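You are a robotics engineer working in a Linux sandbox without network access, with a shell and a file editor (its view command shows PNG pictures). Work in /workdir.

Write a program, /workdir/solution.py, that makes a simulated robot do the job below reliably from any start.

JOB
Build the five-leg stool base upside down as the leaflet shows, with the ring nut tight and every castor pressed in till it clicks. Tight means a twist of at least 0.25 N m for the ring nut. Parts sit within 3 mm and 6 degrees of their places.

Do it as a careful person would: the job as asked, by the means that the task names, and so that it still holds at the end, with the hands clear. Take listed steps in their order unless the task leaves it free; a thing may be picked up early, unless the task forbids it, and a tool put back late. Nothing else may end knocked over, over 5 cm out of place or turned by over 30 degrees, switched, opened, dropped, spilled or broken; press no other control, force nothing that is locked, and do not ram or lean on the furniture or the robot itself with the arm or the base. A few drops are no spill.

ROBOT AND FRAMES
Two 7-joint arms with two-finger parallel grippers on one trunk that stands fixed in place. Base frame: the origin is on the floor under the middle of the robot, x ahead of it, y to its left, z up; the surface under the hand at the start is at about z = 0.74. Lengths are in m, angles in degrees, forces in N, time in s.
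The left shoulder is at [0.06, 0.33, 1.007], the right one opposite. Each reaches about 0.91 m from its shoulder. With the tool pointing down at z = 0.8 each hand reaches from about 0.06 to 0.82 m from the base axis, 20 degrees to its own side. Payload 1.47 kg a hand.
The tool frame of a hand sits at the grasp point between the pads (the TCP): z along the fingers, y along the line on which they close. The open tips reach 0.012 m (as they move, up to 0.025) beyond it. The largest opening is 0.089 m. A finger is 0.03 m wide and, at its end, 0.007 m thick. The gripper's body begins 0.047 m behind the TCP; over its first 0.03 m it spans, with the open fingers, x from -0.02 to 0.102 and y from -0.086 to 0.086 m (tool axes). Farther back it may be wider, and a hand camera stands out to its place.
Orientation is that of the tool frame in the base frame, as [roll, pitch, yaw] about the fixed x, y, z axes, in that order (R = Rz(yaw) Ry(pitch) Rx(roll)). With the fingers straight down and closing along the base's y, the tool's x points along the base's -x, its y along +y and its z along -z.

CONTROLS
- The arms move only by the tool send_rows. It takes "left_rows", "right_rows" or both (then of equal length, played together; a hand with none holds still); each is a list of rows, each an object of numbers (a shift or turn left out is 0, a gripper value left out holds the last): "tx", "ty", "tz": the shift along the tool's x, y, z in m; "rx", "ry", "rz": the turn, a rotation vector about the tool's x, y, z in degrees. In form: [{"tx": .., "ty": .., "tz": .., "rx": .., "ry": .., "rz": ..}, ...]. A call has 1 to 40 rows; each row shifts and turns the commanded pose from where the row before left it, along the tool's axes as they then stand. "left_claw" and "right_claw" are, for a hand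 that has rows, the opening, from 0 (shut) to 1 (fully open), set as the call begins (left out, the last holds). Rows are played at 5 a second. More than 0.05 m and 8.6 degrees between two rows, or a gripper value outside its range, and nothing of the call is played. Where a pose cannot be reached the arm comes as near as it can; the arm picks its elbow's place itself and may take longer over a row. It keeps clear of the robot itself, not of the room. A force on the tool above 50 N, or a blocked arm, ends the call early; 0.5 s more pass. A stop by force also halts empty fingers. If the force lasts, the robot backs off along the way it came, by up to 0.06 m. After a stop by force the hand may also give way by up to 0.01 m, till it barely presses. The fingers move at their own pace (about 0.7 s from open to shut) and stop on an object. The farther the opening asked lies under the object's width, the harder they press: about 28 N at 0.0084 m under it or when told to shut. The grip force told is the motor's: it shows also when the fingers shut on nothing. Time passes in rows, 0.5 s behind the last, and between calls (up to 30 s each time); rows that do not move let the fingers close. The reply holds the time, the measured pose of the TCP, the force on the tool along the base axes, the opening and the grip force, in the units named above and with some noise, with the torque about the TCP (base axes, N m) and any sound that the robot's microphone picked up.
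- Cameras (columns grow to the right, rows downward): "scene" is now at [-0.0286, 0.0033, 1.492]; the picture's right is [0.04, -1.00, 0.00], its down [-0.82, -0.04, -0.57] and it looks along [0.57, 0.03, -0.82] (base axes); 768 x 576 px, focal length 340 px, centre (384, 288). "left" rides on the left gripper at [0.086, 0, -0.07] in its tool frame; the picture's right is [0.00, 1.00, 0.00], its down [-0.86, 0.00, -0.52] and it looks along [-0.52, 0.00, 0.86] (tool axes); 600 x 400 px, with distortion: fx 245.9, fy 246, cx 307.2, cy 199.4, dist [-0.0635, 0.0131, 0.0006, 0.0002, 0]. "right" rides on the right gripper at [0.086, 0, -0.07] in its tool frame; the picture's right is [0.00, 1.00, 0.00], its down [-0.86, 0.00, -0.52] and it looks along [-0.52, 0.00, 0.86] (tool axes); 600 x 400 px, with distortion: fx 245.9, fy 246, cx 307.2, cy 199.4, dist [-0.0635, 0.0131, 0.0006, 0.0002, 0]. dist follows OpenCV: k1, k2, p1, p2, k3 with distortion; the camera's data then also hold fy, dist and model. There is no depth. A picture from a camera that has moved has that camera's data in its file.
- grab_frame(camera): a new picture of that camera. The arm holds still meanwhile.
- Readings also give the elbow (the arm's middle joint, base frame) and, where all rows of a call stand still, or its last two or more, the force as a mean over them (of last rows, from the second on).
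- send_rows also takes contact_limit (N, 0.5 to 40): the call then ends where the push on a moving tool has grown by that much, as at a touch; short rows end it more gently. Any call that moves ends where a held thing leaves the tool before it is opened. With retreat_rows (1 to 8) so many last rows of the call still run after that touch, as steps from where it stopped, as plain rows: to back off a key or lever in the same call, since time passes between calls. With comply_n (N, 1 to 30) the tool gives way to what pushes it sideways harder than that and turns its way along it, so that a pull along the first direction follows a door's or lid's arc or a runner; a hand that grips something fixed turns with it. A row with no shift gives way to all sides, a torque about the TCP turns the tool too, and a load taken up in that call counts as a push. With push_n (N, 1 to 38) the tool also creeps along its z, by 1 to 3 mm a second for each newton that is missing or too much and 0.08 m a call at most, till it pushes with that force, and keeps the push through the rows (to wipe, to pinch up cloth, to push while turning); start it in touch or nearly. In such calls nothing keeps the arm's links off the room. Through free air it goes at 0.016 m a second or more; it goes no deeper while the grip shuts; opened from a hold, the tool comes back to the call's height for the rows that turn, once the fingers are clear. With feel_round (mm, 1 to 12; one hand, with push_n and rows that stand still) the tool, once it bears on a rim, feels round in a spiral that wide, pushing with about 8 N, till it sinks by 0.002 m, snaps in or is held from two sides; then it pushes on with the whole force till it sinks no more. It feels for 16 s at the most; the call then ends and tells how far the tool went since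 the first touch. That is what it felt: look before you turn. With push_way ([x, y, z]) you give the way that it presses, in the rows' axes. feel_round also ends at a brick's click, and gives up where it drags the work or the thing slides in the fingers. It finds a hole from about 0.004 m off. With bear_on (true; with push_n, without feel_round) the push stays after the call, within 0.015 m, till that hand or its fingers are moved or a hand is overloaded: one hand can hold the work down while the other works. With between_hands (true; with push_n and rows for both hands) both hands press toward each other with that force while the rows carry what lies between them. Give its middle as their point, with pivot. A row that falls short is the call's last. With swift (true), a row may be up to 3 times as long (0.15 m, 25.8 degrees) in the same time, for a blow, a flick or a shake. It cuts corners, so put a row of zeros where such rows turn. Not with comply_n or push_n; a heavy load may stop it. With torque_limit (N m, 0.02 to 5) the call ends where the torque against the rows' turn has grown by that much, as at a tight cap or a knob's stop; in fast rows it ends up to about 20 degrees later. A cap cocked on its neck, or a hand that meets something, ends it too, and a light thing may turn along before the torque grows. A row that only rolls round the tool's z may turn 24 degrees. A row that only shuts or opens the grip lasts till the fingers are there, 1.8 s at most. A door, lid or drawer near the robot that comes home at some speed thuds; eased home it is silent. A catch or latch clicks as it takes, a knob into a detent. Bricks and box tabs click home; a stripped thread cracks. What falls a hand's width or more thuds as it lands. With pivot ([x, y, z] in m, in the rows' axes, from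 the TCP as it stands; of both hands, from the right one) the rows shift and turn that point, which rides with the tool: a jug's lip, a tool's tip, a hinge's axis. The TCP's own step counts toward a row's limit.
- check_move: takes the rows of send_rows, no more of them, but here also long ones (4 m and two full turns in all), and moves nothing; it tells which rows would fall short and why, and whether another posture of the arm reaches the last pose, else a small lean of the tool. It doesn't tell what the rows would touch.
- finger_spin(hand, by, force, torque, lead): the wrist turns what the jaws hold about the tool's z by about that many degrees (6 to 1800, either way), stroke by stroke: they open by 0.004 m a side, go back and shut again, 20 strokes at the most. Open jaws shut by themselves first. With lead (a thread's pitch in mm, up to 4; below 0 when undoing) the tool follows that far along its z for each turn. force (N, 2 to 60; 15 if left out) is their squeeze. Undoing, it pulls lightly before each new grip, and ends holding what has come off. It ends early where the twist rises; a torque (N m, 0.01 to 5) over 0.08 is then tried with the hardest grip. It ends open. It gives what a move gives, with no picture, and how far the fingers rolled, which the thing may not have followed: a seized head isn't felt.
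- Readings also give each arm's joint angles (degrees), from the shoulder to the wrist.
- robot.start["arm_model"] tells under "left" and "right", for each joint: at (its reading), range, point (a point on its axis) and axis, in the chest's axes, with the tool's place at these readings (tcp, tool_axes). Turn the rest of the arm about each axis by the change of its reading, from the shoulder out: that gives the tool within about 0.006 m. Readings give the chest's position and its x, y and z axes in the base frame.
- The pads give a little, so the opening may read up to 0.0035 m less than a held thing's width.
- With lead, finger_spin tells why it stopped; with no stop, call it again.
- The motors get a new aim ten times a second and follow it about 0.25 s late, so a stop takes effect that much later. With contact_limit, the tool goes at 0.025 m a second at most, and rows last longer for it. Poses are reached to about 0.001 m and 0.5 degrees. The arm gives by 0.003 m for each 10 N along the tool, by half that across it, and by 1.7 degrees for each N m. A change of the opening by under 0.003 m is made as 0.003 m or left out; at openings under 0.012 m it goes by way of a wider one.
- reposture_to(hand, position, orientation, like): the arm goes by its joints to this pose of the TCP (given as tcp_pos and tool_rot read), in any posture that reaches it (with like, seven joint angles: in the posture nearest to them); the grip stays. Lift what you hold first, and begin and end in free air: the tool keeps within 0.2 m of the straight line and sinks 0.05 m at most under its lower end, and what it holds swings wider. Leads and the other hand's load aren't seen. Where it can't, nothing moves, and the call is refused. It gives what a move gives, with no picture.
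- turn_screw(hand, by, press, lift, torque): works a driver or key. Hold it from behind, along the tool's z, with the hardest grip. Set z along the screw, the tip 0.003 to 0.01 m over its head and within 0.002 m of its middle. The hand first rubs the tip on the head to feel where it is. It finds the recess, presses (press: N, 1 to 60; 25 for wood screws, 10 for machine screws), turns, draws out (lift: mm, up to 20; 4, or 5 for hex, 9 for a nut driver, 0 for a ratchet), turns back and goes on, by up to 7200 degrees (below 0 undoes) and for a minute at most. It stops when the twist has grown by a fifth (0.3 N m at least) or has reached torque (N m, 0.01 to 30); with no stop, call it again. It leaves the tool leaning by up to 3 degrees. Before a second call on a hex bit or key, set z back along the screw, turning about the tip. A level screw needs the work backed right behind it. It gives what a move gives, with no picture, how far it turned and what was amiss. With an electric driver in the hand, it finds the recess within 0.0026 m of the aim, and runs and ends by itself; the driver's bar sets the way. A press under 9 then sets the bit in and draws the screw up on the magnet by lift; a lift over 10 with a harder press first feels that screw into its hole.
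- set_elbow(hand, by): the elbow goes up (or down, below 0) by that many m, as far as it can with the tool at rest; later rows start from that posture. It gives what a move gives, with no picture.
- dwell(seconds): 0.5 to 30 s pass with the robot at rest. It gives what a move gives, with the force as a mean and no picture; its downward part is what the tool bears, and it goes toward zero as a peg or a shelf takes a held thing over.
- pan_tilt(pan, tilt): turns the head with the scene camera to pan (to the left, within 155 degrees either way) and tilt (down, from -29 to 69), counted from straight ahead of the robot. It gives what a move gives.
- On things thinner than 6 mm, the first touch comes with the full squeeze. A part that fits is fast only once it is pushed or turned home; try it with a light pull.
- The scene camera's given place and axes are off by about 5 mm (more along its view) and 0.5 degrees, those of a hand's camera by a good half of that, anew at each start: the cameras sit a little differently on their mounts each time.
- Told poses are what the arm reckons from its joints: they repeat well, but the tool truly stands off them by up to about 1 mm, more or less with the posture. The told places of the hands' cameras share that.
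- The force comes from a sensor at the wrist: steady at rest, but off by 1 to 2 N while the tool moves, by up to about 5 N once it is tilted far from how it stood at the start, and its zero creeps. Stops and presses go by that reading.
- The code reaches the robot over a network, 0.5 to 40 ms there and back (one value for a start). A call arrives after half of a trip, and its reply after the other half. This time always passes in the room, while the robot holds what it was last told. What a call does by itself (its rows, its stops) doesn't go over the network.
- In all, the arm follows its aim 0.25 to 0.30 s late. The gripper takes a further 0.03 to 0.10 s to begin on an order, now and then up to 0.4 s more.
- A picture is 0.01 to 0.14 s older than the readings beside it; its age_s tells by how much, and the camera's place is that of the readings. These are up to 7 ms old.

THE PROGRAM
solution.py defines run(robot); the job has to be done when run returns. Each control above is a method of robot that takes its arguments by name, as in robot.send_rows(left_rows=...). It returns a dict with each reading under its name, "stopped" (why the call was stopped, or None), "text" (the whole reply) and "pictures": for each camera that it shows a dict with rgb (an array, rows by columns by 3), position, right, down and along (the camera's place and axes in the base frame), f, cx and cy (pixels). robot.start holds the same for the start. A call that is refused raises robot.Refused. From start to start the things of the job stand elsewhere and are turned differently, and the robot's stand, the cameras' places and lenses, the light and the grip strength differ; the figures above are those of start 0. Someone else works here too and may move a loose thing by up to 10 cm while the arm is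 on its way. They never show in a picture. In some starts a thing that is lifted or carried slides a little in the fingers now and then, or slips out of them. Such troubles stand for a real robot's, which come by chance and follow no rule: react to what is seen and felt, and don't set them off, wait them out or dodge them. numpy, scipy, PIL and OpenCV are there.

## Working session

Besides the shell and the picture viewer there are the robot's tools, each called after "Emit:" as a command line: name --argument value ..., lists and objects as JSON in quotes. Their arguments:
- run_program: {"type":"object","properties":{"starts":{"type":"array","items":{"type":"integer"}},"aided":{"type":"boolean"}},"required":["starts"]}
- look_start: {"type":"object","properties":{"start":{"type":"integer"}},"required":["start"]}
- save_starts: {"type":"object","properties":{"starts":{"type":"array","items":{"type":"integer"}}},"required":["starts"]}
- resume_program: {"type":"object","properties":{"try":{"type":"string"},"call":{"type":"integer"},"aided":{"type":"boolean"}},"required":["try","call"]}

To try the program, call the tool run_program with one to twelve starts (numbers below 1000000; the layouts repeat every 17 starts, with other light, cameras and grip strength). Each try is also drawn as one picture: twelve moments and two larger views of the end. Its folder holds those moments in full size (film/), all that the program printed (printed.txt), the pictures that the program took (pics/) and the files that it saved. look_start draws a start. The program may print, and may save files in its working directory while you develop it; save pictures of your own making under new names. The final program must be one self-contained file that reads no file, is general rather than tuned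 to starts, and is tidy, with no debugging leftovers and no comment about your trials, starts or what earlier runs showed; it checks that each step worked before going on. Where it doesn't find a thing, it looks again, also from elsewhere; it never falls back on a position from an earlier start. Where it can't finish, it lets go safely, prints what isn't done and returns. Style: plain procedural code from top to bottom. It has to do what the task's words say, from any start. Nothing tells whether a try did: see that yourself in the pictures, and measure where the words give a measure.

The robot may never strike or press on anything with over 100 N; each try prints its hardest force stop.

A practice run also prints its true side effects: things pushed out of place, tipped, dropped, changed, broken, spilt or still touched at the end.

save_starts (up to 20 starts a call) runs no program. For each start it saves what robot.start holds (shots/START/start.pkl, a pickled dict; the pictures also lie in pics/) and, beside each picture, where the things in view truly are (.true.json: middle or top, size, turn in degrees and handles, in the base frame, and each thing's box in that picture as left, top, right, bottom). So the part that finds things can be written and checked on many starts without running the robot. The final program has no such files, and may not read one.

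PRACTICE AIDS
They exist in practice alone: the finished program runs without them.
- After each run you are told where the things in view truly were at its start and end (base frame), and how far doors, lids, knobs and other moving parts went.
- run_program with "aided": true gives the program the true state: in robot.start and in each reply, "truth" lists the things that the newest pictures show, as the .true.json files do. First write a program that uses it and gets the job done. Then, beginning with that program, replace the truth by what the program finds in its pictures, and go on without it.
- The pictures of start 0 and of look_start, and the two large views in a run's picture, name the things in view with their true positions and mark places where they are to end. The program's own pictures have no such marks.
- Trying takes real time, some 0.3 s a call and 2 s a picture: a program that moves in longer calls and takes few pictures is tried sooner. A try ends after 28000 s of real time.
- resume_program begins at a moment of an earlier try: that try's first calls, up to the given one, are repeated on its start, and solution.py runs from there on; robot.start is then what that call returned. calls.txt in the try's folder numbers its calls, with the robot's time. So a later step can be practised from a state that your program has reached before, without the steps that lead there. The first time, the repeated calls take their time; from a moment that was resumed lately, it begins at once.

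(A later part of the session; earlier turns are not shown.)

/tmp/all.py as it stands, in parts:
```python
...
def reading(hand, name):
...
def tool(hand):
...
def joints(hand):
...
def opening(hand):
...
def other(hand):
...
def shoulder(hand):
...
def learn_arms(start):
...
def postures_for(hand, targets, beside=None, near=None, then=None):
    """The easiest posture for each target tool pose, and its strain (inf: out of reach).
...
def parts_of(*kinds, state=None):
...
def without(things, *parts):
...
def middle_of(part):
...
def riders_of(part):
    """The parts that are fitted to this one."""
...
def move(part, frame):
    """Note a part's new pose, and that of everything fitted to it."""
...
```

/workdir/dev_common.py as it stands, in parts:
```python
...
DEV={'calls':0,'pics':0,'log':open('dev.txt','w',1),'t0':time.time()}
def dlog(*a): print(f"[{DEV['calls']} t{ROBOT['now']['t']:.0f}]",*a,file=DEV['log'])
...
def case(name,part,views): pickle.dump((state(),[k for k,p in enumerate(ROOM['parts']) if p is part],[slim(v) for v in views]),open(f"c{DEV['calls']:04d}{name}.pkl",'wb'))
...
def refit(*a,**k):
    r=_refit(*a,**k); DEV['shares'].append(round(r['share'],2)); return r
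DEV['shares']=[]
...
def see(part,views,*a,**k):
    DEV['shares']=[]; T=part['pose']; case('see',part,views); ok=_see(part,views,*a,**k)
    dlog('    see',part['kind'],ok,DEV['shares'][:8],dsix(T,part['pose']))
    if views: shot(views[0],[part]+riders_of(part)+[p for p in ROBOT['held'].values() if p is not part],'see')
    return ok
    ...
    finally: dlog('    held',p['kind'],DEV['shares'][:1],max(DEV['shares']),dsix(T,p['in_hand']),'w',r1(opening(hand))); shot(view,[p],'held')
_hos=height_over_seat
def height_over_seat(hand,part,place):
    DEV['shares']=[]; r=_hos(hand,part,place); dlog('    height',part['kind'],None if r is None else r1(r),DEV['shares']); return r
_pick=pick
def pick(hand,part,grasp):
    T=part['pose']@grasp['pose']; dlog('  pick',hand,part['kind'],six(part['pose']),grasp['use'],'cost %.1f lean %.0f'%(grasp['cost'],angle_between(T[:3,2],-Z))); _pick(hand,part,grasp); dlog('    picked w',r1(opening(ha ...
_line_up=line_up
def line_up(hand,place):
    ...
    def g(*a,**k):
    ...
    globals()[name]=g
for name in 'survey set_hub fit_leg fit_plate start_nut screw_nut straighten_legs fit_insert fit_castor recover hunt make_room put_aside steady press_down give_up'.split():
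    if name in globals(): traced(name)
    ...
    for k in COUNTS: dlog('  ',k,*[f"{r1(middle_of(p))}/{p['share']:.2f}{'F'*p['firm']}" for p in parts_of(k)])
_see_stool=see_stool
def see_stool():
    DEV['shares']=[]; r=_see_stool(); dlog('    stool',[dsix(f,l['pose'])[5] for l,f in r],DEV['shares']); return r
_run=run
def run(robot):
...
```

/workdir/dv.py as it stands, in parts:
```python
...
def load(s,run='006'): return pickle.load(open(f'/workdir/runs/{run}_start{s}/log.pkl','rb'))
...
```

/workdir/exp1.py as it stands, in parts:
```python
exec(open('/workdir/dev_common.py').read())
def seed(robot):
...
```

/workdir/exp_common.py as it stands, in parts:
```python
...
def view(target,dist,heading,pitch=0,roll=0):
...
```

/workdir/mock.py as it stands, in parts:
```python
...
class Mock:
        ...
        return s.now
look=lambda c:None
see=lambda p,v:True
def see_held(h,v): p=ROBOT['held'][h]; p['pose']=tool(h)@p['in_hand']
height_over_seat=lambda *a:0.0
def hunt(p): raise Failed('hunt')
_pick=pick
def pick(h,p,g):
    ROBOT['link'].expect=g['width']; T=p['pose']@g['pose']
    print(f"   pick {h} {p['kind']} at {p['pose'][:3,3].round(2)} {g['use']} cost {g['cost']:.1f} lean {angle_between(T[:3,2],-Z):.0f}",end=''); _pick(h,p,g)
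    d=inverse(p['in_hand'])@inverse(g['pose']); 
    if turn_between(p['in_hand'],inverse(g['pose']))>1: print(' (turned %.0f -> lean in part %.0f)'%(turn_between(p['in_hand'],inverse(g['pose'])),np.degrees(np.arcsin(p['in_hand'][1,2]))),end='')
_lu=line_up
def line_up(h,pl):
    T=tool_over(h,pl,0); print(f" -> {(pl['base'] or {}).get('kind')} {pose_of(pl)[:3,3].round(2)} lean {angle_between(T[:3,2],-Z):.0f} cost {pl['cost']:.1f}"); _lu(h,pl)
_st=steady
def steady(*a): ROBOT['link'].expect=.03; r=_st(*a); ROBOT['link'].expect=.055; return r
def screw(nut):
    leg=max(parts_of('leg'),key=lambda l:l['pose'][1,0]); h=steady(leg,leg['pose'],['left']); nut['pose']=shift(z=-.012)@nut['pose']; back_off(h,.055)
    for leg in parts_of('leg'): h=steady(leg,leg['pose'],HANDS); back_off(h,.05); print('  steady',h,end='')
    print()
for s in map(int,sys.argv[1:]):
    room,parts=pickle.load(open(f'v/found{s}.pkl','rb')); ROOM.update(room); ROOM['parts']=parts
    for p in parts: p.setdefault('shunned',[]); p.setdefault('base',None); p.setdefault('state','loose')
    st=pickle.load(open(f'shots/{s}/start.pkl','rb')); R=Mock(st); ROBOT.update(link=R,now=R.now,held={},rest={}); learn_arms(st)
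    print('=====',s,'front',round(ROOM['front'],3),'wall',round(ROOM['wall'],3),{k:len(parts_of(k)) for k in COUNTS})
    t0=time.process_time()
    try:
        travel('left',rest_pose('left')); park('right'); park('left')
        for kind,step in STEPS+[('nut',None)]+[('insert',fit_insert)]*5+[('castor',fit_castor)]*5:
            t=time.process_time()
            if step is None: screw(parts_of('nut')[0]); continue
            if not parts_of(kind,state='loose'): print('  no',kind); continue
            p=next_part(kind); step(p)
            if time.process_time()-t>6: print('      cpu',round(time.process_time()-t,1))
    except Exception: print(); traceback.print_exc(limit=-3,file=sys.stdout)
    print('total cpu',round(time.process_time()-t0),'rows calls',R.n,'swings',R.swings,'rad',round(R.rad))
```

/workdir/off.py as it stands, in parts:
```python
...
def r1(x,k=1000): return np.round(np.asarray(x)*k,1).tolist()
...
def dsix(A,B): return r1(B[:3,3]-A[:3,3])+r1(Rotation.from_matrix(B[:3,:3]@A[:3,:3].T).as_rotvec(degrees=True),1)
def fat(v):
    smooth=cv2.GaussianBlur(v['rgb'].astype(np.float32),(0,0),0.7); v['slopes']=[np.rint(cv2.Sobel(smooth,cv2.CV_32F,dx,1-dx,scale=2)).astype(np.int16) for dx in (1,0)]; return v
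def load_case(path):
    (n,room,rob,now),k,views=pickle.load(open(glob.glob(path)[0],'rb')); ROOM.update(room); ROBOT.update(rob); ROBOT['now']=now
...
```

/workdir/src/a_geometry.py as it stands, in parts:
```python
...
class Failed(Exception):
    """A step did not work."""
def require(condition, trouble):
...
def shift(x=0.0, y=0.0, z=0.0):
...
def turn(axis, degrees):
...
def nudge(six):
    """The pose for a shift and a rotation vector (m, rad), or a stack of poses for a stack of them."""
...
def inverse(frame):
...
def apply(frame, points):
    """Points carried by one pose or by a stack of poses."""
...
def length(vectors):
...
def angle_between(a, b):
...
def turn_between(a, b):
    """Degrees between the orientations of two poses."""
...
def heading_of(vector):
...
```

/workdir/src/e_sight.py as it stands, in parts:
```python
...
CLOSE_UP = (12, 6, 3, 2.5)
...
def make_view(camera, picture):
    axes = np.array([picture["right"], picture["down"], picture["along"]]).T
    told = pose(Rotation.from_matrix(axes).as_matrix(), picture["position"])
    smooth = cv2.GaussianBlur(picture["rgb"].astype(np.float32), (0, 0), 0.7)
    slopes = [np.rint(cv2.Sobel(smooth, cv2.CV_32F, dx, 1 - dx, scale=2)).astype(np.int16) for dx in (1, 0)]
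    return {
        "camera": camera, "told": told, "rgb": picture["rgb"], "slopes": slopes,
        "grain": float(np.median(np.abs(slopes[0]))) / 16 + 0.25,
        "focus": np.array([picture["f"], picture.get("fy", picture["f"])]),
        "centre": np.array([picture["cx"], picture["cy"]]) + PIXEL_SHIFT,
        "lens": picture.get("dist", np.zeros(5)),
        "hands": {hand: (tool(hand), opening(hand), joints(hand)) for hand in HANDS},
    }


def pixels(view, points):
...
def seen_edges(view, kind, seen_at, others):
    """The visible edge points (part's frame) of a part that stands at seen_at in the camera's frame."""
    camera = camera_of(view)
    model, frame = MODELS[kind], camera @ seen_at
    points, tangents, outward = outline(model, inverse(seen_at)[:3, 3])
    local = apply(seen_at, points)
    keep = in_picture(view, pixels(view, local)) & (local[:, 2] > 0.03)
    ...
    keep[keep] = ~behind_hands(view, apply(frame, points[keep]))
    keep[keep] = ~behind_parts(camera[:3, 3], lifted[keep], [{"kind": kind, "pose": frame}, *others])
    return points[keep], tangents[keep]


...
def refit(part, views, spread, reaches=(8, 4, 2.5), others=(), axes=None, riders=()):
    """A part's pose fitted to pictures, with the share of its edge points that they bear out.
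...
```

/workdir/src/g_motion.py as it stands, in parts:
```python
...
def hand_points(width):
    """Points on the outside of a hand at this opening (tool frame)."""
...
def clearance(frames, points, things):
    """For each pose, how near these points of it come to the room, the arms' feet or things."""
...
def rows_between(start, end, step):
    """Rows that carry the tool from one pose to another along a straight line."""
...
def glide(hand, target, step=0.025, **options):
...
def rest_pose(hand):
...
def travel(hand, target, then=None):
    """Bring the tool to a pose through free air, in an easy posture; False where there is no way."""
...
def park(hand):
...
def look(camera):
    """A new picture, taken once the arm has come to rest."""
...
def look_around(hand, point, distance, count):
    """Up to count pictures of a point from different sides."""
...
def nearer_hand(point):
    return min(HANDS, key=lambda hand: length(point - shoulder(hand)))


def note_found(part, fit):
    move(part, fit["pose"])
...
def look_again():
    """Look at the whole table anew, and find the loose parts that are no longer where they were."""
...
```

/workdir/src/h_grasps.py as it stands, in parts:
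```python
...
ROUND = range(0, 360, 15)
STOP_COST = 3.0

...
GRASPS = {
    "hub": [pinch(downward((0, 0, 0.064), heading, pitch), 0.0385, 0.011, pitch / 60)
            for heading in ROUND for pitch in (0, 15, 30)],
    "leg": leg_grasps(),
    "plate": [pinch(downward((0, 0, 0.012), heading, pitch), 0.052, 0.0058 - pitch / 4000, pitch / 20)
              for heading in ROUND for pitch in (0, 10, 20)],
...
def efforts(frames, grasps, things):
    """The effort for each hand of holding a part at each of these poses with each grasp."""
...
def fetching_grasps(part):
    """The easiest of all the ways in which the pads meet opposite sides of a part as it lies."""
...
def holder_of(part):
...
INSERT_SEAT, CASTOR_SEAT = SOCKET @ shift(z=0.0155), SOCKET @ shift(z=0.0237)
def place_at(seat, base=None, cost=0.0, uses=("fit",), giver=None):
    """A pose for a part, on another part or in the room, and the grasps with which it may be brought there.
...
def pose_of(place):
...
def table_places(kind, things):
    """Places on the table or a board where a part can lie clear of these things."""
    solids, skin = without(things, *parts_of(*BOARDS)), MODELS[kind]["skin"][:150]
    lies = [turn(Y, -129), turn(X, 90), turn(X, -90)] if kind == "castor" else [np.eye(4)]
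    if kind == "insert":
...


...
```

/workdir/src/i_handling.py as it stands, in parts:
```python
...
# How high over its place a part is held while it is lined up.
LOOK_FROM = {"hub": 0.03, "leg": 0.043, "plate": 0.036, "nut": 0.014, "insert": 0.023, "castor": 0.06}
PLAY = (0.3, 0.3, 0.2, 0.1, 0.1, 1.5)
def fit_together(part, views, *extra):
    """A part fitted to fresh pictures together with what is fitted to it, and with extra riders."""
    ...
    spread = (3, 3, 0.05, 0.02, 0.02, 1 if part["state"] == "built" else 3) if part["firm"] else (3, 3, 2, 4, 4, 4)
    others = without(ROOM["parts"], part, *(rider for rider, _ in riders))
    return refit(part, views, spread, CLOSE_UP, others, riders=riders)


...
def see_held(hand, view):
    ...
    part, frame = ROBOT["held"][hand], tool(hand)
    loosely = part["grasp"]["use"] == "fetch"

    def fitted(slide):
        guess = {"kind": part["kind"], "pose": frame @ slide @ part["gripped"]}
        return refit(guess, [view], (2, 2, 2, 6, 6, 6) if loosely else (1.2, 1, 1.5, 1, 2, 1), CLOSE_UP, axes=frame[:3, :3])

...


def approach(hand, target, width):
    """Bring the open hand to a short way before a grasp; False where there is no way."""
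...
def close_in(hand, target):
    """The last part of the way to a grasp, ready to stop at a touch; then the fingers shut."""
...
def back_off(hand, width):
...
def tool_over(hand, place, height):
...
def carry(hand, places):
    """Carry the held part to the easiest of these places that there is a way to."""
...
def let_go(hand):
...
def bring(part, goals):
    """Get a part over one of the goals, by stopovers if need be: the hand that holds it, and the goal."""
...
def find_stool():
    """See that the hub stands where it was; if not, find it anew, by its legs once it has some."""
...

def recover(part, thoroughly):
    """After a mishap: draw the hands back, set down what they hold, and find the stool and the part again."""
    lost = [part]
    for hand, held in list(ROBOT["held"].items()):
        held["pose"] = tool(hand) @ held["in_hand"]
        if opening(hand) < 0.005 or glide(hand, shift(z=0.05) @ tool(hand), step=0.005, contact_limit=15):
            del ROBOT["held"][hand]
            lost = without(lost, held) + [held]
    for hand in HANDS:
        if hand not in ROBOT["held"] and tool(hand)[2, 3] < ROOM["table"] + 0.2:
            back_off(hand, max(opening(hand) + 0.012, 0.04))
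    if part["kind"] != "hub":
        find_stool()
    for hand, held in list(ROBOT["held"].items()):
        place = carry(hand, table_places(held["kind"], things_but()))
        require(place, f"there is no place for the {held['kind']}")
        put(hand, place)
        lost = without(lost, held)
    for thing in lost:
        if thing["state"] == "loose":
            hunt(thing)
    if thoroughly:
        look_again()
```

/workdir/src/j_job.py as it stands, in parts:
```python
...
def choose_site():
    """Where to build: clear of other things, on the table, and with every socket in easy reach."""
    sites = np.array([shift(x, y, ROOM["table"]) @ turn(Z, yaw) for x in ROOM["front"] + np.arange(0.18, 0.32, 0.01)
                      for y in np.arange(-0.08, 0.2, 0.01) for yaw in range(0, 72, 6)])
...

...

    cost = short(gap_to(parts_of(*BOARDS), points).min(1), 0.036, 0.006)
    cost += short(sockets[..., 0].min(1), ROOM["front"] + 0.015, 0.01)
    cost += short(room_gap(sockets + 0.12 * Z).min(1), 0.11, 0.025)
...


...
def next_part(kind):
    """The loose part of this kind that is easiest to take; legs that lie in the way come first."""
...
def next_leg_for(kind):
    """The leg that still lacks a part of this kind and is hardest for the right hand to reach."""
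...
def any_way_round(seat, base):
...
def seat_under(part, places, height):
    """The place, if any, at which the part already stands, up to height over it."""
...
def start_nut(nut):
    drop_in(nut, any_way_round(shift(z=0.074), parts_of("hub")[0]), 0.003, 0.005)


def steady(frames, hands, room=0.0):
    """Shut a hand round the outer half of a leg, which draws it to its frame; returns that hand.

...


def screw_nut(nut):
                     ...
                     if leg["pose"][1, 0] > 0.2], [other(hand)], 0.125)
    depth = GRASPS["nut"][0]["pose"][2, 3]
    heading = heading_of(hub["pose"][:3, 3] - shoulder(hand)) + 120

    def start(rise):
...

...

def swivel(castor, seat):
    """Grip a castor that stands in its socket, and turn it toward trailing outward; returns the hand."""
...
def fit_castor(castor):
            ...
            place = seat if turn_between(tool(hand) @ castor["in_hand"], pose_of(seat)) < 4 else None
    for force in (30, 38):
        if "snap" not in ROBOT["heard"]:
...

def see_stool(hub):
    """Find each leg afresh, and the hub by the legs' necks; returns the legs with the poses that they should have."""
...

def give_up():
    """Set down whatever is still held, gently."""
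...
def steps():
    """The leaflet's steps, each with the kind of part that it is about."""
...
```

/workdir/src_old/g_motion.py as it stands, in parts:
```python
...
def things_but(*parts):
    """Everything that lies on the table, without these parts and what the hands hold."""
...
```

```bash
cd /workdir; cat > ed.py <<'EOF'
class Ed:
    def __init__(s,p): s.p='/workdir/'+p; s.s=open(s.p).read()
    def rep(s,a,b):
        assert s.s.count(a)==1,(s.s.count(a),a); s.s=s.s.replace(a,b); return s
    def sub(s,a,b,new):
        i=s.s.index(a); j=s.s.index(b,i+1) if b else len(s.s); s.s=s.s[:i]+new+s.s[j:]; return s
    def __enter__(s): return s
    def __exit__(s,t,*a):
        if t is None: open(s.p,'w').write(s.s)
EOF
python - <<'EOF'
from ed import Ed
with Ed('src/e_sight.py') as e:
    e.rep('''        "hands": {hand: (tool(hand), opening(hand), joints(hand)) for hand in HANDS},
''','''        "hands": {hand: (tool(hand), opening(hand), joints(hand)) for hand in HANDS},
        "load": [{"kind": part["kind"], "pose": tool(hand) @ part["in_hand"]}
                 for hand, part in ROBOT["held"].items() if hand == camera],
''').rep('''[{"kind": kind, "pose": frame}, *others])''','''[{"kind": kind, "pose": frame}, *view["load"], *others])''')
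with Ed('src/g_motion.py') as e:
    e.rep("length(point - shoulder(hand)))\n\n\ndef note","length(point - shoulder(hand)) + 0.25 * (hand in ROBOT[\"held\"]))\n\n\ndef note")
with Ed('src/i_handling.py') as e:
    e.rep('"nut": 0.014','"nut": 0.02')
    e.rep('others = without(ROOM["parts"], part, *(rider for rider, _ in riders))\n    return refit(part, views, spread, CLOSE_UP, others, riders=riders)','return refit(part, views, spread, CLOSE_UP, things_but(part, *(rider for rider, _ in riders)), riders=riders)')
    e.rep('''    loosely = part["grasp"]["use"] == "fetch"
''','''    loosely = part["grasp"]["use"] == "fetch"
    spread = (2, 2, 2, 6, 6, 6) if loosely else (1.2, 1, 1.5, 1, 2, 1)
''').rep('refit(guess, [view], (2, 2, 2, 6, 6, 6) if loosely else (1.2, 1, 1.5, 1, 2, 1), CLOSE_UP','refit(guess, [{**view, "load": []}], spread, CLOSE_UP')
    e.sub('def recover(',None,'''def recover(part, thoroughly):
    """After a mishap: draw the hands back, set down what they hold, and find the stool and the part again."""
    hub, lost = parts_of("hub")[0], [part] + without(ROBOT["held"].values(), part)
    for hand in HANDS:
        if hand in ROBOT["held"] and opening(hand) < 0.005:
            held = ROBOT["held"].pop(hand)
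            held["pose"] = tool(hand) @ held["in_hand"]
        if hand not in ROBOT["held"] and tool(hand)[2, 3] < ROOM["table"] + 0.2:
            back_off(hand, max(opening(hand) + 0.012, 0.04))
    for hand in list(ROBOT["held"]):
        if glide(hand, shift(z=0.05) @ tool(hand), step=0.005, contact_limit=15):
            let_go(hand)
    if not holder_of(hub):
        find_stool()
    for hand, held in list(ROBOT["held"].items()):
        place = carry(hand, table_places(held["kind"], things_but()))
        require(place, f"there is no place for the {held['kind']}")
        put(hand, place)
        lost = without(lost, held)
    for thing in without(lost, hub):
        if thing["state"] == "loose":
            hunt(thing)
    if thoroughly:
        look_again()
''')
with Ed('src/j_job.py') as e:
    e.rep('any_way_round(shift(z=0.074), parts_of("hub")[0]), 0.003, 0.005)','any_way_round(shift(z=0.068), parts_of("hub")[0]), 0.004, 0.001)')
    e.sub('def steady(','    depth = GRASPS','''def steady(legs, degrees, hands, room=0.0):
    """Shut a hand round the outer half of one of these legs, swinging it in its slot; returns that hand.

    Room may be left round the hub's axis for the other hand.
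    """
    swung = shift(0.015) @ turn(Z, degrees) @ shift(-0.015)
    grasps = [{**grasp, "open": grasp["open"] + 0.016} for grasp in GRASPS["leg"] if grasp["use"] == "carry"]
    cost = efforts([leg["pose"] @ swung for leg in legs], grasps, things_but(*legs))
    cost[[hand not in hands for hand in HANDS]] = np.inf
    for k, grasp in enumerate(grasps):
        points = apply(LEG_SEATS[0] @ grasp["pose"], np.vstack([hand_points(0.03), [(-0.05, 0, -0.3), (0.05, 0, -0.3)]]))
        cost[..., k] -= 2 * grasp["cost"]
        if length(points[points[:, 2] > 0.085, :2]).min() < room or grasp["pose"][0, 3] < 0.09:
            cost[..., k] = np.inf
    for side, which, best in zip(*np.unravel_index(np.argsort(cost, None)[:6], cost.shape)):
        hand, leg, grasp = HANDS[side], legs[which], grasps[best]
        if np.isfinite(cost[side, which, best]) and approach(hand, leg["pose"] @ swung @ grasp["pose"], grasp["open"]):
            require(see(leg, [look(hand)]), "a leg is not where it was")
            close_in(hand, leg["pose"] @ swung @ grasp["pose"])
            require(opening(hand) > 0.02, "the leg was not gripped")
            move(leg, leg["pose"] @ swung)
            return hand
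    raise Failed("a leg cannot be held")


def screw_nut(nut):
    """One hand holds a leg at the end of its play while the other turns the nut down till it is tight."""
    hub, hand = nut["base"], "right"
    helper = steady([leg for leg in parts_of("leg") if leg["pose"][1, 0] > 0.2], 2.2, [other(hand)], 0.125)
''')
    e.sub('def see_stool(','def give_up','''def crooked_legs(hub):
    """The legs that have swung in their slots, each with the degrees by which it has."""
    centre = hub["pose"][:3, 3] + 0.03 * Z
    views = look_around(nearer_hand(centre), centre, 0.31, 4)
    for leg in parts_of("leg"):
        move(leg, hub["pose"] @ leg["seat"])
    require(see(hub, views), "the stool is not where it was")
    crooked = []
    for leg, fit in zip(riders_of(hub), fit_together(hub, views)["riders"]):
        if leg["kind"] == "leg":
            require(fit["share"] > 0.25, "a leg does not show in its slot")
            crooked.append((leg, heading_of((inverse(leg["pose"]) @ fit["pose"])[:3, 0])))
            move(leg, fit["pose"])
    return [(leg, degrees) for leg, degrees in crooked if abs(degrees) > 0.8]


def straighten_legs(hub):
    """The legs have some play in their slots: bring those that have swung back to the middle of it."""
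    for _ in range(3):
        crooked = crooked_legs(hub)
        if not crooked:
            return
        for leg, degrees in crooked:
            back_off(steady([leg], -degrees, HANDS), 0.055)


''')
with Ed('off.py') as e:
    e.rep("def fat(v):\n","def fat(v):\n    v.setdefault('load',[])\n")
with Ed('dev_common.py') as e:
    e.sub("_see_stool=","_run=run","""_crooked=crooked_legs
def crooked_legs(hub):
    r=_crooked(hub); dlog('    stool',[dsix(hub['pose']@l['seat'],l['pose'])[5] for l in parts_of('leg')],[round(f['share'],2) for f in DEV['last']['riders']]); return r
_put=put
def put(hand,place):
    T=tool_over(hand,place,0); dlog('  put',r1(pose_of(place)[:3,3]),r1(pose_of(place)[2,:3],1),'lean %.0f cost %.1f'%(angle_between(T[:3,2],-Z),place['cost']),place['giver'] or ''); _put(hand,place)
_nf=note_found
def note_found(part,fit): dlog('    found',part['kind'],round(fit['share'],2),dsix(part['pose'],fit['pose']),fit.get('firm')); _nf(part,fit)
_twist=twist_up
def twist_up(hand):
    r=_twist(hand); dlog('    twist_up',r,reading(hand,'wrist_torque'),reading(other(hand),'contact_force')); return r
""")
    e.rep("DEV['shares'].append(round(r['share'],2)); return r","DEV['shares'].append(round(r['share'],2)); DEV['last']=r; return r")
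    e.sub("_hos=","_line_up=","""_hos=height_over_seat
def height_over_seat(hand,part,place):
    DEV['shares']=[]; r=_hos(hand,part,place); dlog('    height',part['kind'],r1(r),DEV['shares'],round(DEV['last']['riders'][-1]['share'],2)); return r
_grip=grip
def grip(hand,part,grasp):
    T=part['pose']@grasp['pose']; dlog('  grip',hand,part['kind'],r1(part['pose'][:3,3]),r1(part['pose'][2,:3],1),grasp['use'],'cost %.1f lean %.0f w %.0f'%(grasp['cost'],angle_between(T[:3,2],-Z),1000*grasp['width'])); r=_grip(hand,part,grasp); dlog('    gripped',r,'w',r1(opening(hand))); return r
""")
    e.rep("steady press_down give_up","steady swivel look_again find_stool give_up")
    e.rep("DEV['shares']=[]; T=part['pose']; case('see',part,views); ok","DEV['shares']=[]; T=part['pose']; case('see',part,views[:4]); ok")
with Ed('mock.py') as e:
    e.sub("look=lambda",None,'''look=lambda c:None
see=lambda p,v:True
def see_held(h,v): p=ROBOT['held'][h]; p['pose']=tool(h)@p['in_hand']; return True
height_over_seat=lambda *a:0.0
def hunt(p): pass
_grip=grip
def grip(h,p,g):
    ROBOT['link'].expect=g['width']; T=p['pose']@g['pose']; r=_grip(h,p,g)
    say(f"{h[0].upper()}{g['use']}{p['pose'][:2,3].round(2)}c{g['cost']:.1f} l{angle_between(T[:3,2],-Z):.0f}"+' NOWAY'*(not r),g['use']!='fit' or not r); return r
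_hover=hover
def hover(h,pl):
    T=tool_over(h,pl,0); r=_hover(h,pl); say(f"->{(pl['base'] or {}).get('kind',pl['giver'] or 'table')}{pose_of(pl)[:2,3].round(2)}l{angle_between(T[:3,2],-Z):.0f} c{pl['cost']:.1f}"+' NOWAY'*(not r),not r or pl['cost']>0); return r
def lower(h,pl,b):
    glide(h,tool_over(h,pl,0))
_play=play
def play(h,rows,*a,**k):
    if 'pivot' in k:
        P=shift(*k['pivot']); D=P@nudge([0,0,0]+[np.radians(rows[0][n]) for n in('rx','ry','rz')])@inverse(P); rows=rows_between(np.eye(4),D,1)*(len(rows)-1); say('swivel %.0f'%(turn_between(np.eye(4),D)*len(rows)))
    return _play(h,rows,*a,**k)
SAID=[]
def say(t,odd=False): SAID.append((t,odd))
_st=steady
def steady(*a): ROBOT['link'].expect=.03; r=_st(*a); ROBOT['link'].expect=.055; return r
def twist_up(h): return True
_sn=screw_nut
def screw_nut(nut):
    global play
    keep=play; play=lambda h,rows,*a,**k: 'torque_limit' in k or keep(h,rows,*a,**k)
    try: _sn(nut)
    finally: play=keep
def straighten_legs(hub):
    for leg in parts_of('leg'): h=steady([leg],1,HANDS); back_off(h,.05); say(h[0])
for s in map(int,sys.argv[1:]):
    room,parts=pickle.load(open(f'v/found{s}.pkl','rb')); ROOM.update(room); ROOM['parts']=parts; ROOM['wall']+=.003
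    st=pickle.load(open(f'shots/{s}/start.pkl','rb')); R=Mock(st); ROBOT.update(link=R,now=R.now,held={},rest={}); learn_arms(st)
    print('=====',s); t0=time.process_time()
    travel('left',rest_pose('left')); park('right'); park('left')
    for step,kind in steps():
        t=time.process_time(); SAID.clear(); err=None
        try: step(next_part(kind))
        except Exception: err=traceback.format_exc(limit=-3)
        if err or any(o for _,o in SAID) or time.process_time()-t>8: print(' ',step.__name__,' '.join(x for x,_ in SAID).replace('0.','.').replace('  ',' '),'cpu %.0f'%(time.process_time()-t),flush=True)
        if err:
            print('   !!',*[l.strip()[:110] for l in err.split('\\n') if 'line' in l or 'Error' in l or 'Failed:' in l][-3:],sep=' | ')
            if step is not straighten_legs: break
    print('  total cpu',round(time.process_time()-t0),'rows',R.n,'swings',R.swings,'rad',round(R.rad),flush=True)
''')
EOF
export OMP_NUM_THREADS=1; (timeout 570 python mock.py 0 2 3 5 7 > /tmp/a.txt 2>&1 &  timeout 570 python mock.py 8 9 11 12 13 14 > /tmp/b.txt 2>&1; wait); cat /tmp/a.txt /tmp/b.txt | cut -c1-330
```

```text
===== 0
  fit_castor Rfetch[ .36 -.56]c2.6 l21 ->table[ .53 -.07]l19 c15.8 Rcarry[ .53 -.07]c1.5 l69 ->leg[ .43 -.17]l60 c3.2 Rfit[ .43 -.17]c.0 l0 swivel 15 cpu 15
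  total cpu 39 rows 269 swings 77 rad 123
===== 2
  fit_insert Rfit[ .58 -.32]c.0 l0 ->table[ .33 -.02]l0 c3.0 Lfit[ .33 -.02]c.0 l0 ->leg[.64 .28]l0 c.0 cpu 7
  fit_insert Rfit[ .4 -.31]c.0 l0 ->table[ .33 -.02]l0 c3.5 Lfit[ .33 -.02]c.2 l15 ->leg[.37 .33]l15 c.0 cpu 7
  fit_insert Rcarry[ .67 -.13]c1.5 l21 ->table[ .55 -.06]l60 c3.2 Rfit[ .55 -.06]c.0 l0 ->leg[ .68 -.01]l0 c.0 cpu 6
  fit_insert Rcarry[ .32 -.3 ]c1.5 l33 ->table[ .55 -.06]l45 c3.0 Rfit[ .55 -.06]c.0 l0 ->leg[.24 .08]l0 c.0 cpu 6
  fit_insert Lcarry[ .26 -.32]c1.5 l3 ->table[ .53 -.06]l1 c1.6 Rcarry[ .53 -.06]c1.5 l22 ->table[ .55 -.06]l60 c3.0 Rfit[ .55 -.06]c.0 l0 ->leg[ .43 -.12]l0 c.0 cpu 10
  fit_castor Rcarry[ .41 -.35]c.8 l35 ->leg[.64 .28]l45 c3.2 Lfit[.64 .28]c.0 l0 swivel 15 cpu 7
  fit_castor Rcarry[ .67 -.41]c1.0 l1 ->table[ .61 -.07]l15 c9.1 Lcarry[ .61 -.07]c1.0 l45 ->leg[.24 .08]l45 c3.0 Rfit[.24 .08]c.0 l0 swivel 0 cpu 14
  fit_castor Rcarry[ .33 -.37]c1.0 l62 ->leg[ .43 -.12]l60 c3.3 Rfit[ .43 -.12]c.0 l0 swivel 30 cpu 7
  total cpu 84 rows 343 swings 100 rad 161
===== 3
  fit_insert Rfit[ .58 -.36]c.0 l0 ->table[ .48 -.06]l0 c3.0 Lfit[ .48 -.06]c.0 l0 ->leg[.6 .35]l0 c.0 cpu 11
  fit_insert Rfit[ .73 -.37]c.0 l0 ->table[ .48 -.06]l0 c3.5 Lfit[ .48 -.06]c.2 l15 ->leg[.77 .12]l15 c.0 cpu 11
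  fit_castor Rcarry[ .57 -.43]c1.0 l45 ->table[ .52 -.1 ]l45 c9.8 Lcarry[ .52 -.1 ]c1.0 l45 ->leg[.6 .35]l45 c3.2 Lfit[.6 .35]c.0 l0 swivel 15 cpu 16
  fit_castor Rcarry[ .49 -.43]c.8 l43 ->leg[.77 .12]l45 c3.2 Lfit[.77 .12]c.2 l15 swivel 15 cpu 9
  fit_castor Rfetch[ .79 -.38]c2.1 l15 ->table[ .49 -. ]l17 c9.9 Lcarry[ .49 -. ]c1.0 l45 ->leg[ .61 -.1 ]l45 c3.5 Rfit[ .61 -.1 ]c.0 l0 swivel 45 cpu 15
  fit_castor Rfetch[ .5 -.55]c1.8 l21 ->table[ .5 -.01]l21 c15.6 Lcarry[ .5 -.01]c1.5 l69 NOWAY Lcarry[ .5 -.01]c1.5 l69 NOWAY Rcarry[ .5 -.01]c1.5 l69 ->leg[ .35 -.02]l60 c3.5 Lfit[ .35 -.02]c.0 l0 swivel 45 cpu 31
  total cpu 110 rows 332 swings 99 rad 163
===== 5
  fit_leg Lcarry[.78 .55]c.0 l39 ->table[.72 .26]l45 c3.5 Lfit[.72 .26]c.0 l0 ->hub[.62 .11]l0 c.0 cpu 8
  fit_insert Rfit[ .5 -.37]c.0 l0 ->table[ .5 -.08]l0 c3.0 Lfit[ .5 -.08]c.0 l0 ->leg[.65 .34]l0 c.0 cpu 11
  fit_insert Rfit[ .44 -.35]c.0 l0 ->table[ .5 -.08]l0 c4.4 Lfit[ .5 -.08]c.5 l30 ->leg[.82 .11]l30 c.0 cpu 11
  fit_castor Rcarry[ .62 -.43]c1.0 l44 ->table[ .55 -.12]l45 c9.7 Lcarry[ .55 -.12]c1.0 l45 ->leg[.65 .34]l45 c3.0 Lfit[.65 .34]c.0 l0 swivel 0 cpu 14
  fit_castor Rcarry[ .71 -.43]c1.0 l59 ->leg[.82 .11]l60 c4.3 cpu 7
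   !! | File "/workdir/src/j_job.py", line 297, in swivel | File "/workdir/src/a_geometry.py", line 22, in require | Failed: the castor cannot be turned
  total cpu 63 rows 239 swings 72 rad 121
===== 7
   !! rows out of reach left [ 0.562 -0.058  0.809]
  fit_leg Lcarry[.92 .68]c.6 l41 ->table[ .4 -.15]l45 c3.4 Lfit[ .4 -.15]c.0 l0 ->hub[.63 .14]l0 c.0 cpu 8
  screw_nut  cpu 0
   !! | File "/workdir/src/g_motion.py", line 134, in go | File "/workdir/src/a_geometry.py", line 22, in require | Failed: there is no free way for the right arm
  total cpu 15 rows 95 swings 30 rad 49
===== 8
  fit_castor Rfit[ .57 -.51]c.5 l31 ->leg[.63 .22]l30 c4.3 Lfit[.63 .22]c.0 l0 swivel 120 cpu 7
  fit_castor Rfit[ .67 -.5 ]c.5 l21 ->leg[ .78 -.02]l30 c4.2 cpu 7
   !! | File "/workdir/src/j_job.py", line 297, in swivel | File "/workdir/src/a_geometry.py", line 22, in require | Failed: the castor cannot be turned
  total cpu 33 rows 199 swings 55 rad 98
===== 9
  fit_leg Lpass[.59 .35]c1.0 l2 ->left[ .37 -.05]l45 c4.6 Rfit[ .37 -.05]c.0 l45 ->hub[.51 .04]l0 c.0 cpu 8
  fit_castor Rfetch[ .64 -.51]c2.3 l15 ->table[ .3 -.12]l15 c9.2 Lcarry[ .3 -.12]c1.0 l45 ->leg[.25 .03]l45 c3.0 Rfit[.25 .03]c.0 l0 swivel 0 cpu 16
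  total cpu 55 rows 275 swings 76 rad 129
===== 11
  fit_castor Rfetch[ .57 -.41]c2.4 l0 ->table[ .58 -.13]l1 c9.4 Lcarry[ .58 -.13]c1.0 l45 ->leg[ .2 -. ]l45 c3.0 Lfit[ .2 -. ]c.0 l0 swivel 0 cpu 13
  total cpu 43 rows 269 swings 68 rad 124
===== 12
  fit_leg  cpu 9
   !! | File "/workdir/src/i_handling.py", line 202, in make_room | File "/workdir/src/a_geometry.py", line 22, in require | Failed: the leg is out of reach
  total cpu 15 rows 50 swings 17 rad 21
===== 13
  fit_leg Lcarry[.89 .44]c.1 l9 ->table[.74 . ]l15 c3.0 Rfit[.74 . ]c.0 l0 ->hub[.55 .07]l0 c.0 cpu 7
  fit_insert Rfit[ .72 -.22]c.0 l0 ->table[.34 . ]l0 c3.0 Lfit[.34 . ]c.0 l0 ->leg[.73 .21]l0 c.0 cpu 12
  fit_insert Rfit[ .54 -.31]c.0 l0 ->table[.34 . ]l0 c3.0 Lfit[.34 . ]c.0 l0 ->leg[.49 .34]l0 c.0 cpu 11
  fit_castor Rcarry[ .35 -.38]c.8 l8 ->leg[.73 .21]l45 c4.7 Lfit[.73 .21]c.5 l0 swivel 150 cpu 9
  fit_castor Rfit[ .52 -.38]c1.0 l28 ->leg[.49 .34]l30 c.0 NOWAY ->leg[.49 .34]l30 c3.2 Lfit[.49 .34]c.0 l0 swivel 15 cpu 8
  fit_castor Rcarry[ .39 -.35]c1.0 l45 ->leg[.29 .15]l45 c3.0 Rfit[.29 .15]c.0 l0 swivel 0 cpu 7
  fit_castor Rcarry[ .75 -.38]c1.0 l73 ->leg[ .41 -.11]l15 c3.0 Rfit[ .41 -.11]c.0 l0 swivel 0 cpu 6
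  total cpu 76 rows 310 swings 92 rad 127
===== 14
  fit_leg Lfetch[.9 .41]c6.5 l15 ->table[.67 .07]l25 c3.4 Lfit[.67 .07]c.0 l0 ->hub[.62 .1 ]l0 c.0 cpu 7
  fit_insert Rfit[ .73 -.31]c.0 l0 ->table[ .52 -.08]l0 c3.0 Lfit[ .52 -.08]c.0 l0 ->leg[.65 .33]l0 c.0 cpu 10
  fit_insert Rfit[ .54 -.32]c.0 l0 ->table[ .52 -.08]l0 c4.4 Lfit[ .52 -.08]c.5 l30 ->leg[.82 .1 ]l30 c.0 cpu 11
  fit_castor Rcarry[ .61 -.38]c1.0 l46 ->table[ .56 -.04]l45 c9.7 Lcarry[ .56 -.04]c1.0 l45 ->leg[.65 .33]l45 c3.2 Lfit[.65 .33]c.0 l0 swivel 15 cpu 14
  fit_castor Rcarry[ .53 -.39]c.8 l6 ->leg[.82 .1 ]l45 c4.5 cpu 8
   !! | File "/workdir/src/j_job.py", line 297, in swivel | File "/workdir/src/a_geometry.py", line 22, in require | Failed: the castor cannot be turned
  total cpu 62 rows 239 swings 70 rad 110
```

```bash
cd /workdir; python - <<'EOF'
from ed import Ed
with Ed('src/h_grasps.py') as e:
    e.rep("STOP_COST = 3.0","STOP_COST = 4.0").rep("lies = [turn(Y, -129), turn(X, 90)","lies = [turn(Y, 52), turn(Y, -129), turn(X, 90)")
with Ed('src/j_job.py') as e:
    e.sub('def swivel(','    for force in (30, 38)','''SWIVELS = np.arange(-180, 181, 15)
PRESSING = [grasp for grasp in GRASPS["castor"] if grasp["use"] == "fit"]


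def swivel_efforts(castor, seat):
    """For each hand, swivel and grasp: the effort of turning a castor in its socket till it trails outward."""
    cost = efforts([pose_of(seat) @ turn(Z, angle) for angle in SWIVELS], PRESSING, things_but(castor))
    for half in (cost[:, 12:], cost[:, 12::-1]):
        half[:] = np.maximum.accumulate(half, axis=1)
    return cost + np.abs(SWIVELS)[:, None] / 90


def swivel(castor, seat):
    """Grip a castor that stands in its socket, and turn it till it trails outward; returns the hand."""
    angle = heading_of((inverse(pose_of(seat)) @ castor["pose"])[:3, 0])
    castor.update(pose=pose_of(seat) @ shift(z=0.0015) @ turn(Z, angle), firm=True)
    cost = swivel_efforts(castor, seat)[:, np.abs(SWIVELS - angle).argmin()]
    for side, best in zip(*np.unravel_index(np.argsort(cost, None)[:4], cost.shape)):
        hand = HANDS[side]
        if np.isfinite(cost[side, best]) and grip(hand, castor, PRESSING[best]):
            rest = heading_of((inverse(tool(hand) @ castor["in_hand"]) @ pose_of(seat))[:3, 0])
            rest, count = (rest + angle + 180) % 360 - 180 - angle, int(abs(angle) / 6) + 2
            row = dict(zip(("rx", "ry", "rz"), (tool(hand)[2, :3] * rest / count).tolist()))
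            play(hand, [row] * count + [{}], pivot=castor["in_hand"][:3, 3].tolist())
            require(turn_between(tool(hand) @ castor["in_hand"], pose_of(seat)) < 5, "the castor did not turn")
            return hand
    raise Failed("the castor cannot be turned")


def fit_castor(castor):
    """Stand a castor in its socket, turn it to trail outward if it doesn't, and press it till it clicks."""
    seat = place_at(CASTOR_SEAT, next_leg_for("castor"))
    goals = [seat] + [place_at(CASTOR_SEAT @ turn(Z, angle), seat["base"], STOP_COST + cost, ("fit", "carry"))
                      for angle, cost in zip(SWIVELS, swivel_efforts(castor, seat).min((0, 2))) if np.isfinite(cost)]
    place, ROBOT["heard"] = seat_under(castor, goals[1:], 0.008), ""
    if not place:
        hand, place = bring(castor, goals)
        line_up(hand, place)
        lower(hand, place, 0.0)
        if place is not seat:
            let_go(hand)
    if place is not seat:
        hand = swivel(castor, seat)
''')
    e.rep('''    hub, hand = nut["base"], "right"
    helper = steady([leg for leg in parts_of("leg") if leg["pose"][1, 0] > 0.2], 2.2, [other(hand)], 0.125)
''','''    hub, hand = nut["base"], nearer_hand(nut["pose"][:3, 3])
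    legs = [leg for leg in parts_of("leg") if leg["pose"][1, 0] * ROBOT["arm"][hand]["side"] > 0.2]
    helper = steady(legs, 2.2, [other(hand)], 0.125)
''')
    e.rep("np.arange(0.18, 0.32, 0.01)","np.arange(0.17, 0.32, 0.01)").rep("points).min(1), 0.036, 0.006)","points).min(1), 0.034, 0.005)").rep('ROOM["front"] + 0.015, 0.01)','ROOM["front"] + 0.005, 0.012)')
EOF
cat > diag.py <<'EOF'
import sys; args=sys.argv[1:]; sys.argv=sys.argv[:1]
exec(open('mock.py').read())
s,kind,x,y=int(args[0]),args[1],float(args[2]),float(args[3])
room,parts=pickle.load(open(f'v/found{s}.pkl','rb')); ROOM.update(room); ROOM['wall']+=.003
p=min([q for q in parts if q['kind']==kind],key=lambda q:length(middle_of(q)[:2]-[x,y])); ROOM['parts']=[q for q in parts if q is p or q['kind'] in BOARDS]
st=pickle.load(open(f'shots/{s}/start.pkl','rb')); R=Mock(st); ROBOT.update(link=R,now=R.now,held={},rest={}); learn_arms(st); travel('left',rest_pose('left')); park('right'); park('left')
_pe=pick_efforts
def pick_efforts(part,grasps,things):
    T=part['pose']@np.array([g['pose'] for g in grasps]); h=nearer_hand(middle_of(part))
    ik=postures_for(h,T)[1]; ik2=postures_for(h,T,then=shift(z=.07)@T)[1]; c=_pe(part,grasps,things).min(0)
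    print(len(grasps),'grasps; ik',np.isfinite(ik).sum(),'ik+lift',np.isfinite(ik2).sum(),'all',np.isfinite(c).sum())
    for k in np.argsort(np.where(np.isfinite(c),c-100,ik2+[g['cost'] for g in grasps]))[:10]:
        g=grasps[k]; pts=hand_points(g['open']); print('  c %.1f own %.1f ik %.1f w %.0f'%(c[k],g['cost'],ik2[k],1000*g['width']),'in part',(1000*g['pose'][:3,3]).round(),'z',T[k][:3,2].round(2),'y',T[k][:3,1].round(2),'gap',[(1000*clearance(T[k:k+1]@shift(z=-b),pts,th)[0]).round() for th,b in((things_but(part),0),([part],0),([part],.025))])
    return _pe(part,grasps,things)
fetching_grasps(p)
EOF
OMP_NUM_THREADS=1 python diag.py 12 leg .84 .48 | sed 's/np.float64//g'
```

```text
3409 grasps; ik 415 ik+lift 411 all 67
  c 6.5 own 5.2 ik 0.0 w 52 in part [201. -12.  33.] z [ 0.48  0.13 -0.87] y [-0.84 -0.22 -0.5 ] gap [(1.0), (1.0), (17.0)]
  c 6.5 own 5.2 ik 0.0 w 52 in part [201. -12.  33.] z [ 0.48  0.13 -0.87] y [0.84 0.22 0.5 ] gap [(1.0), (1.0), (17.0)]
  c 6.8 own 5.9 ik 0.3 w 72 in part [79. -8. 33.] z [ 0.31  0.17 -0.93] y [-0.92  0.31 -0.25] gap [(3.0), (3.0), (17.0)]
  c 6.8 own 5.9 ik 0.3 w 72 in part [79. -8. 33.] z [ 0.31  0.17 -0.93] y [ 0.92 -0.31  0.25] gap [(3.0), (3.0), (17.0)]
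  c 6.8 own 5.6 ik 0.0 w 60 in part [ 45. -13.  34.] z [ 0.5  -0.   -0.87] y [ 0.87 -0.    0.5 ] gap [(1.0), (5.0), (19.0)]
  c 6.8 own 5.6 ik 0.0 w 60 in part [ 45. -13.  34.] z [ 0.5  -0.   -0.87] y [-0.87  0.   -0.5 ] gap [(1.0), (5.0), (19.0)]
  c 6.9 own 6.1 ik 0.0 w 44 in part [199.  -9.  36.] z [ 0.52 -0.16 -0.84] y [-0.59 -0.77 -0.22] gap [(8.0), (3.0), (10.0)]
  c 7.0 own 6.0 ik 0.2 w 60 in part [ 24. -10.  40.] z [ 0.5   0.43 -0.75] y [ 0.87 -0.25  0.43] gap [(5.0), (5.0), (16.0)]
  c 7.1 own 5.9 ik 0.0 w 52 in part [199. -11.  32.] z [ 0.5  -0.   -0.87] y [-0.87  0.   -0.5 ] gap [(1.0), (1.0), (17.0)]
  c 7.1 own 5.9 ik 0.0 w 52 in part [199. -11.  32.] z [ 0.5  -0.   -0.87] y [ 0.87 -0.    0.5 ] gap [(1.0), (1.0), (17.0)]
```

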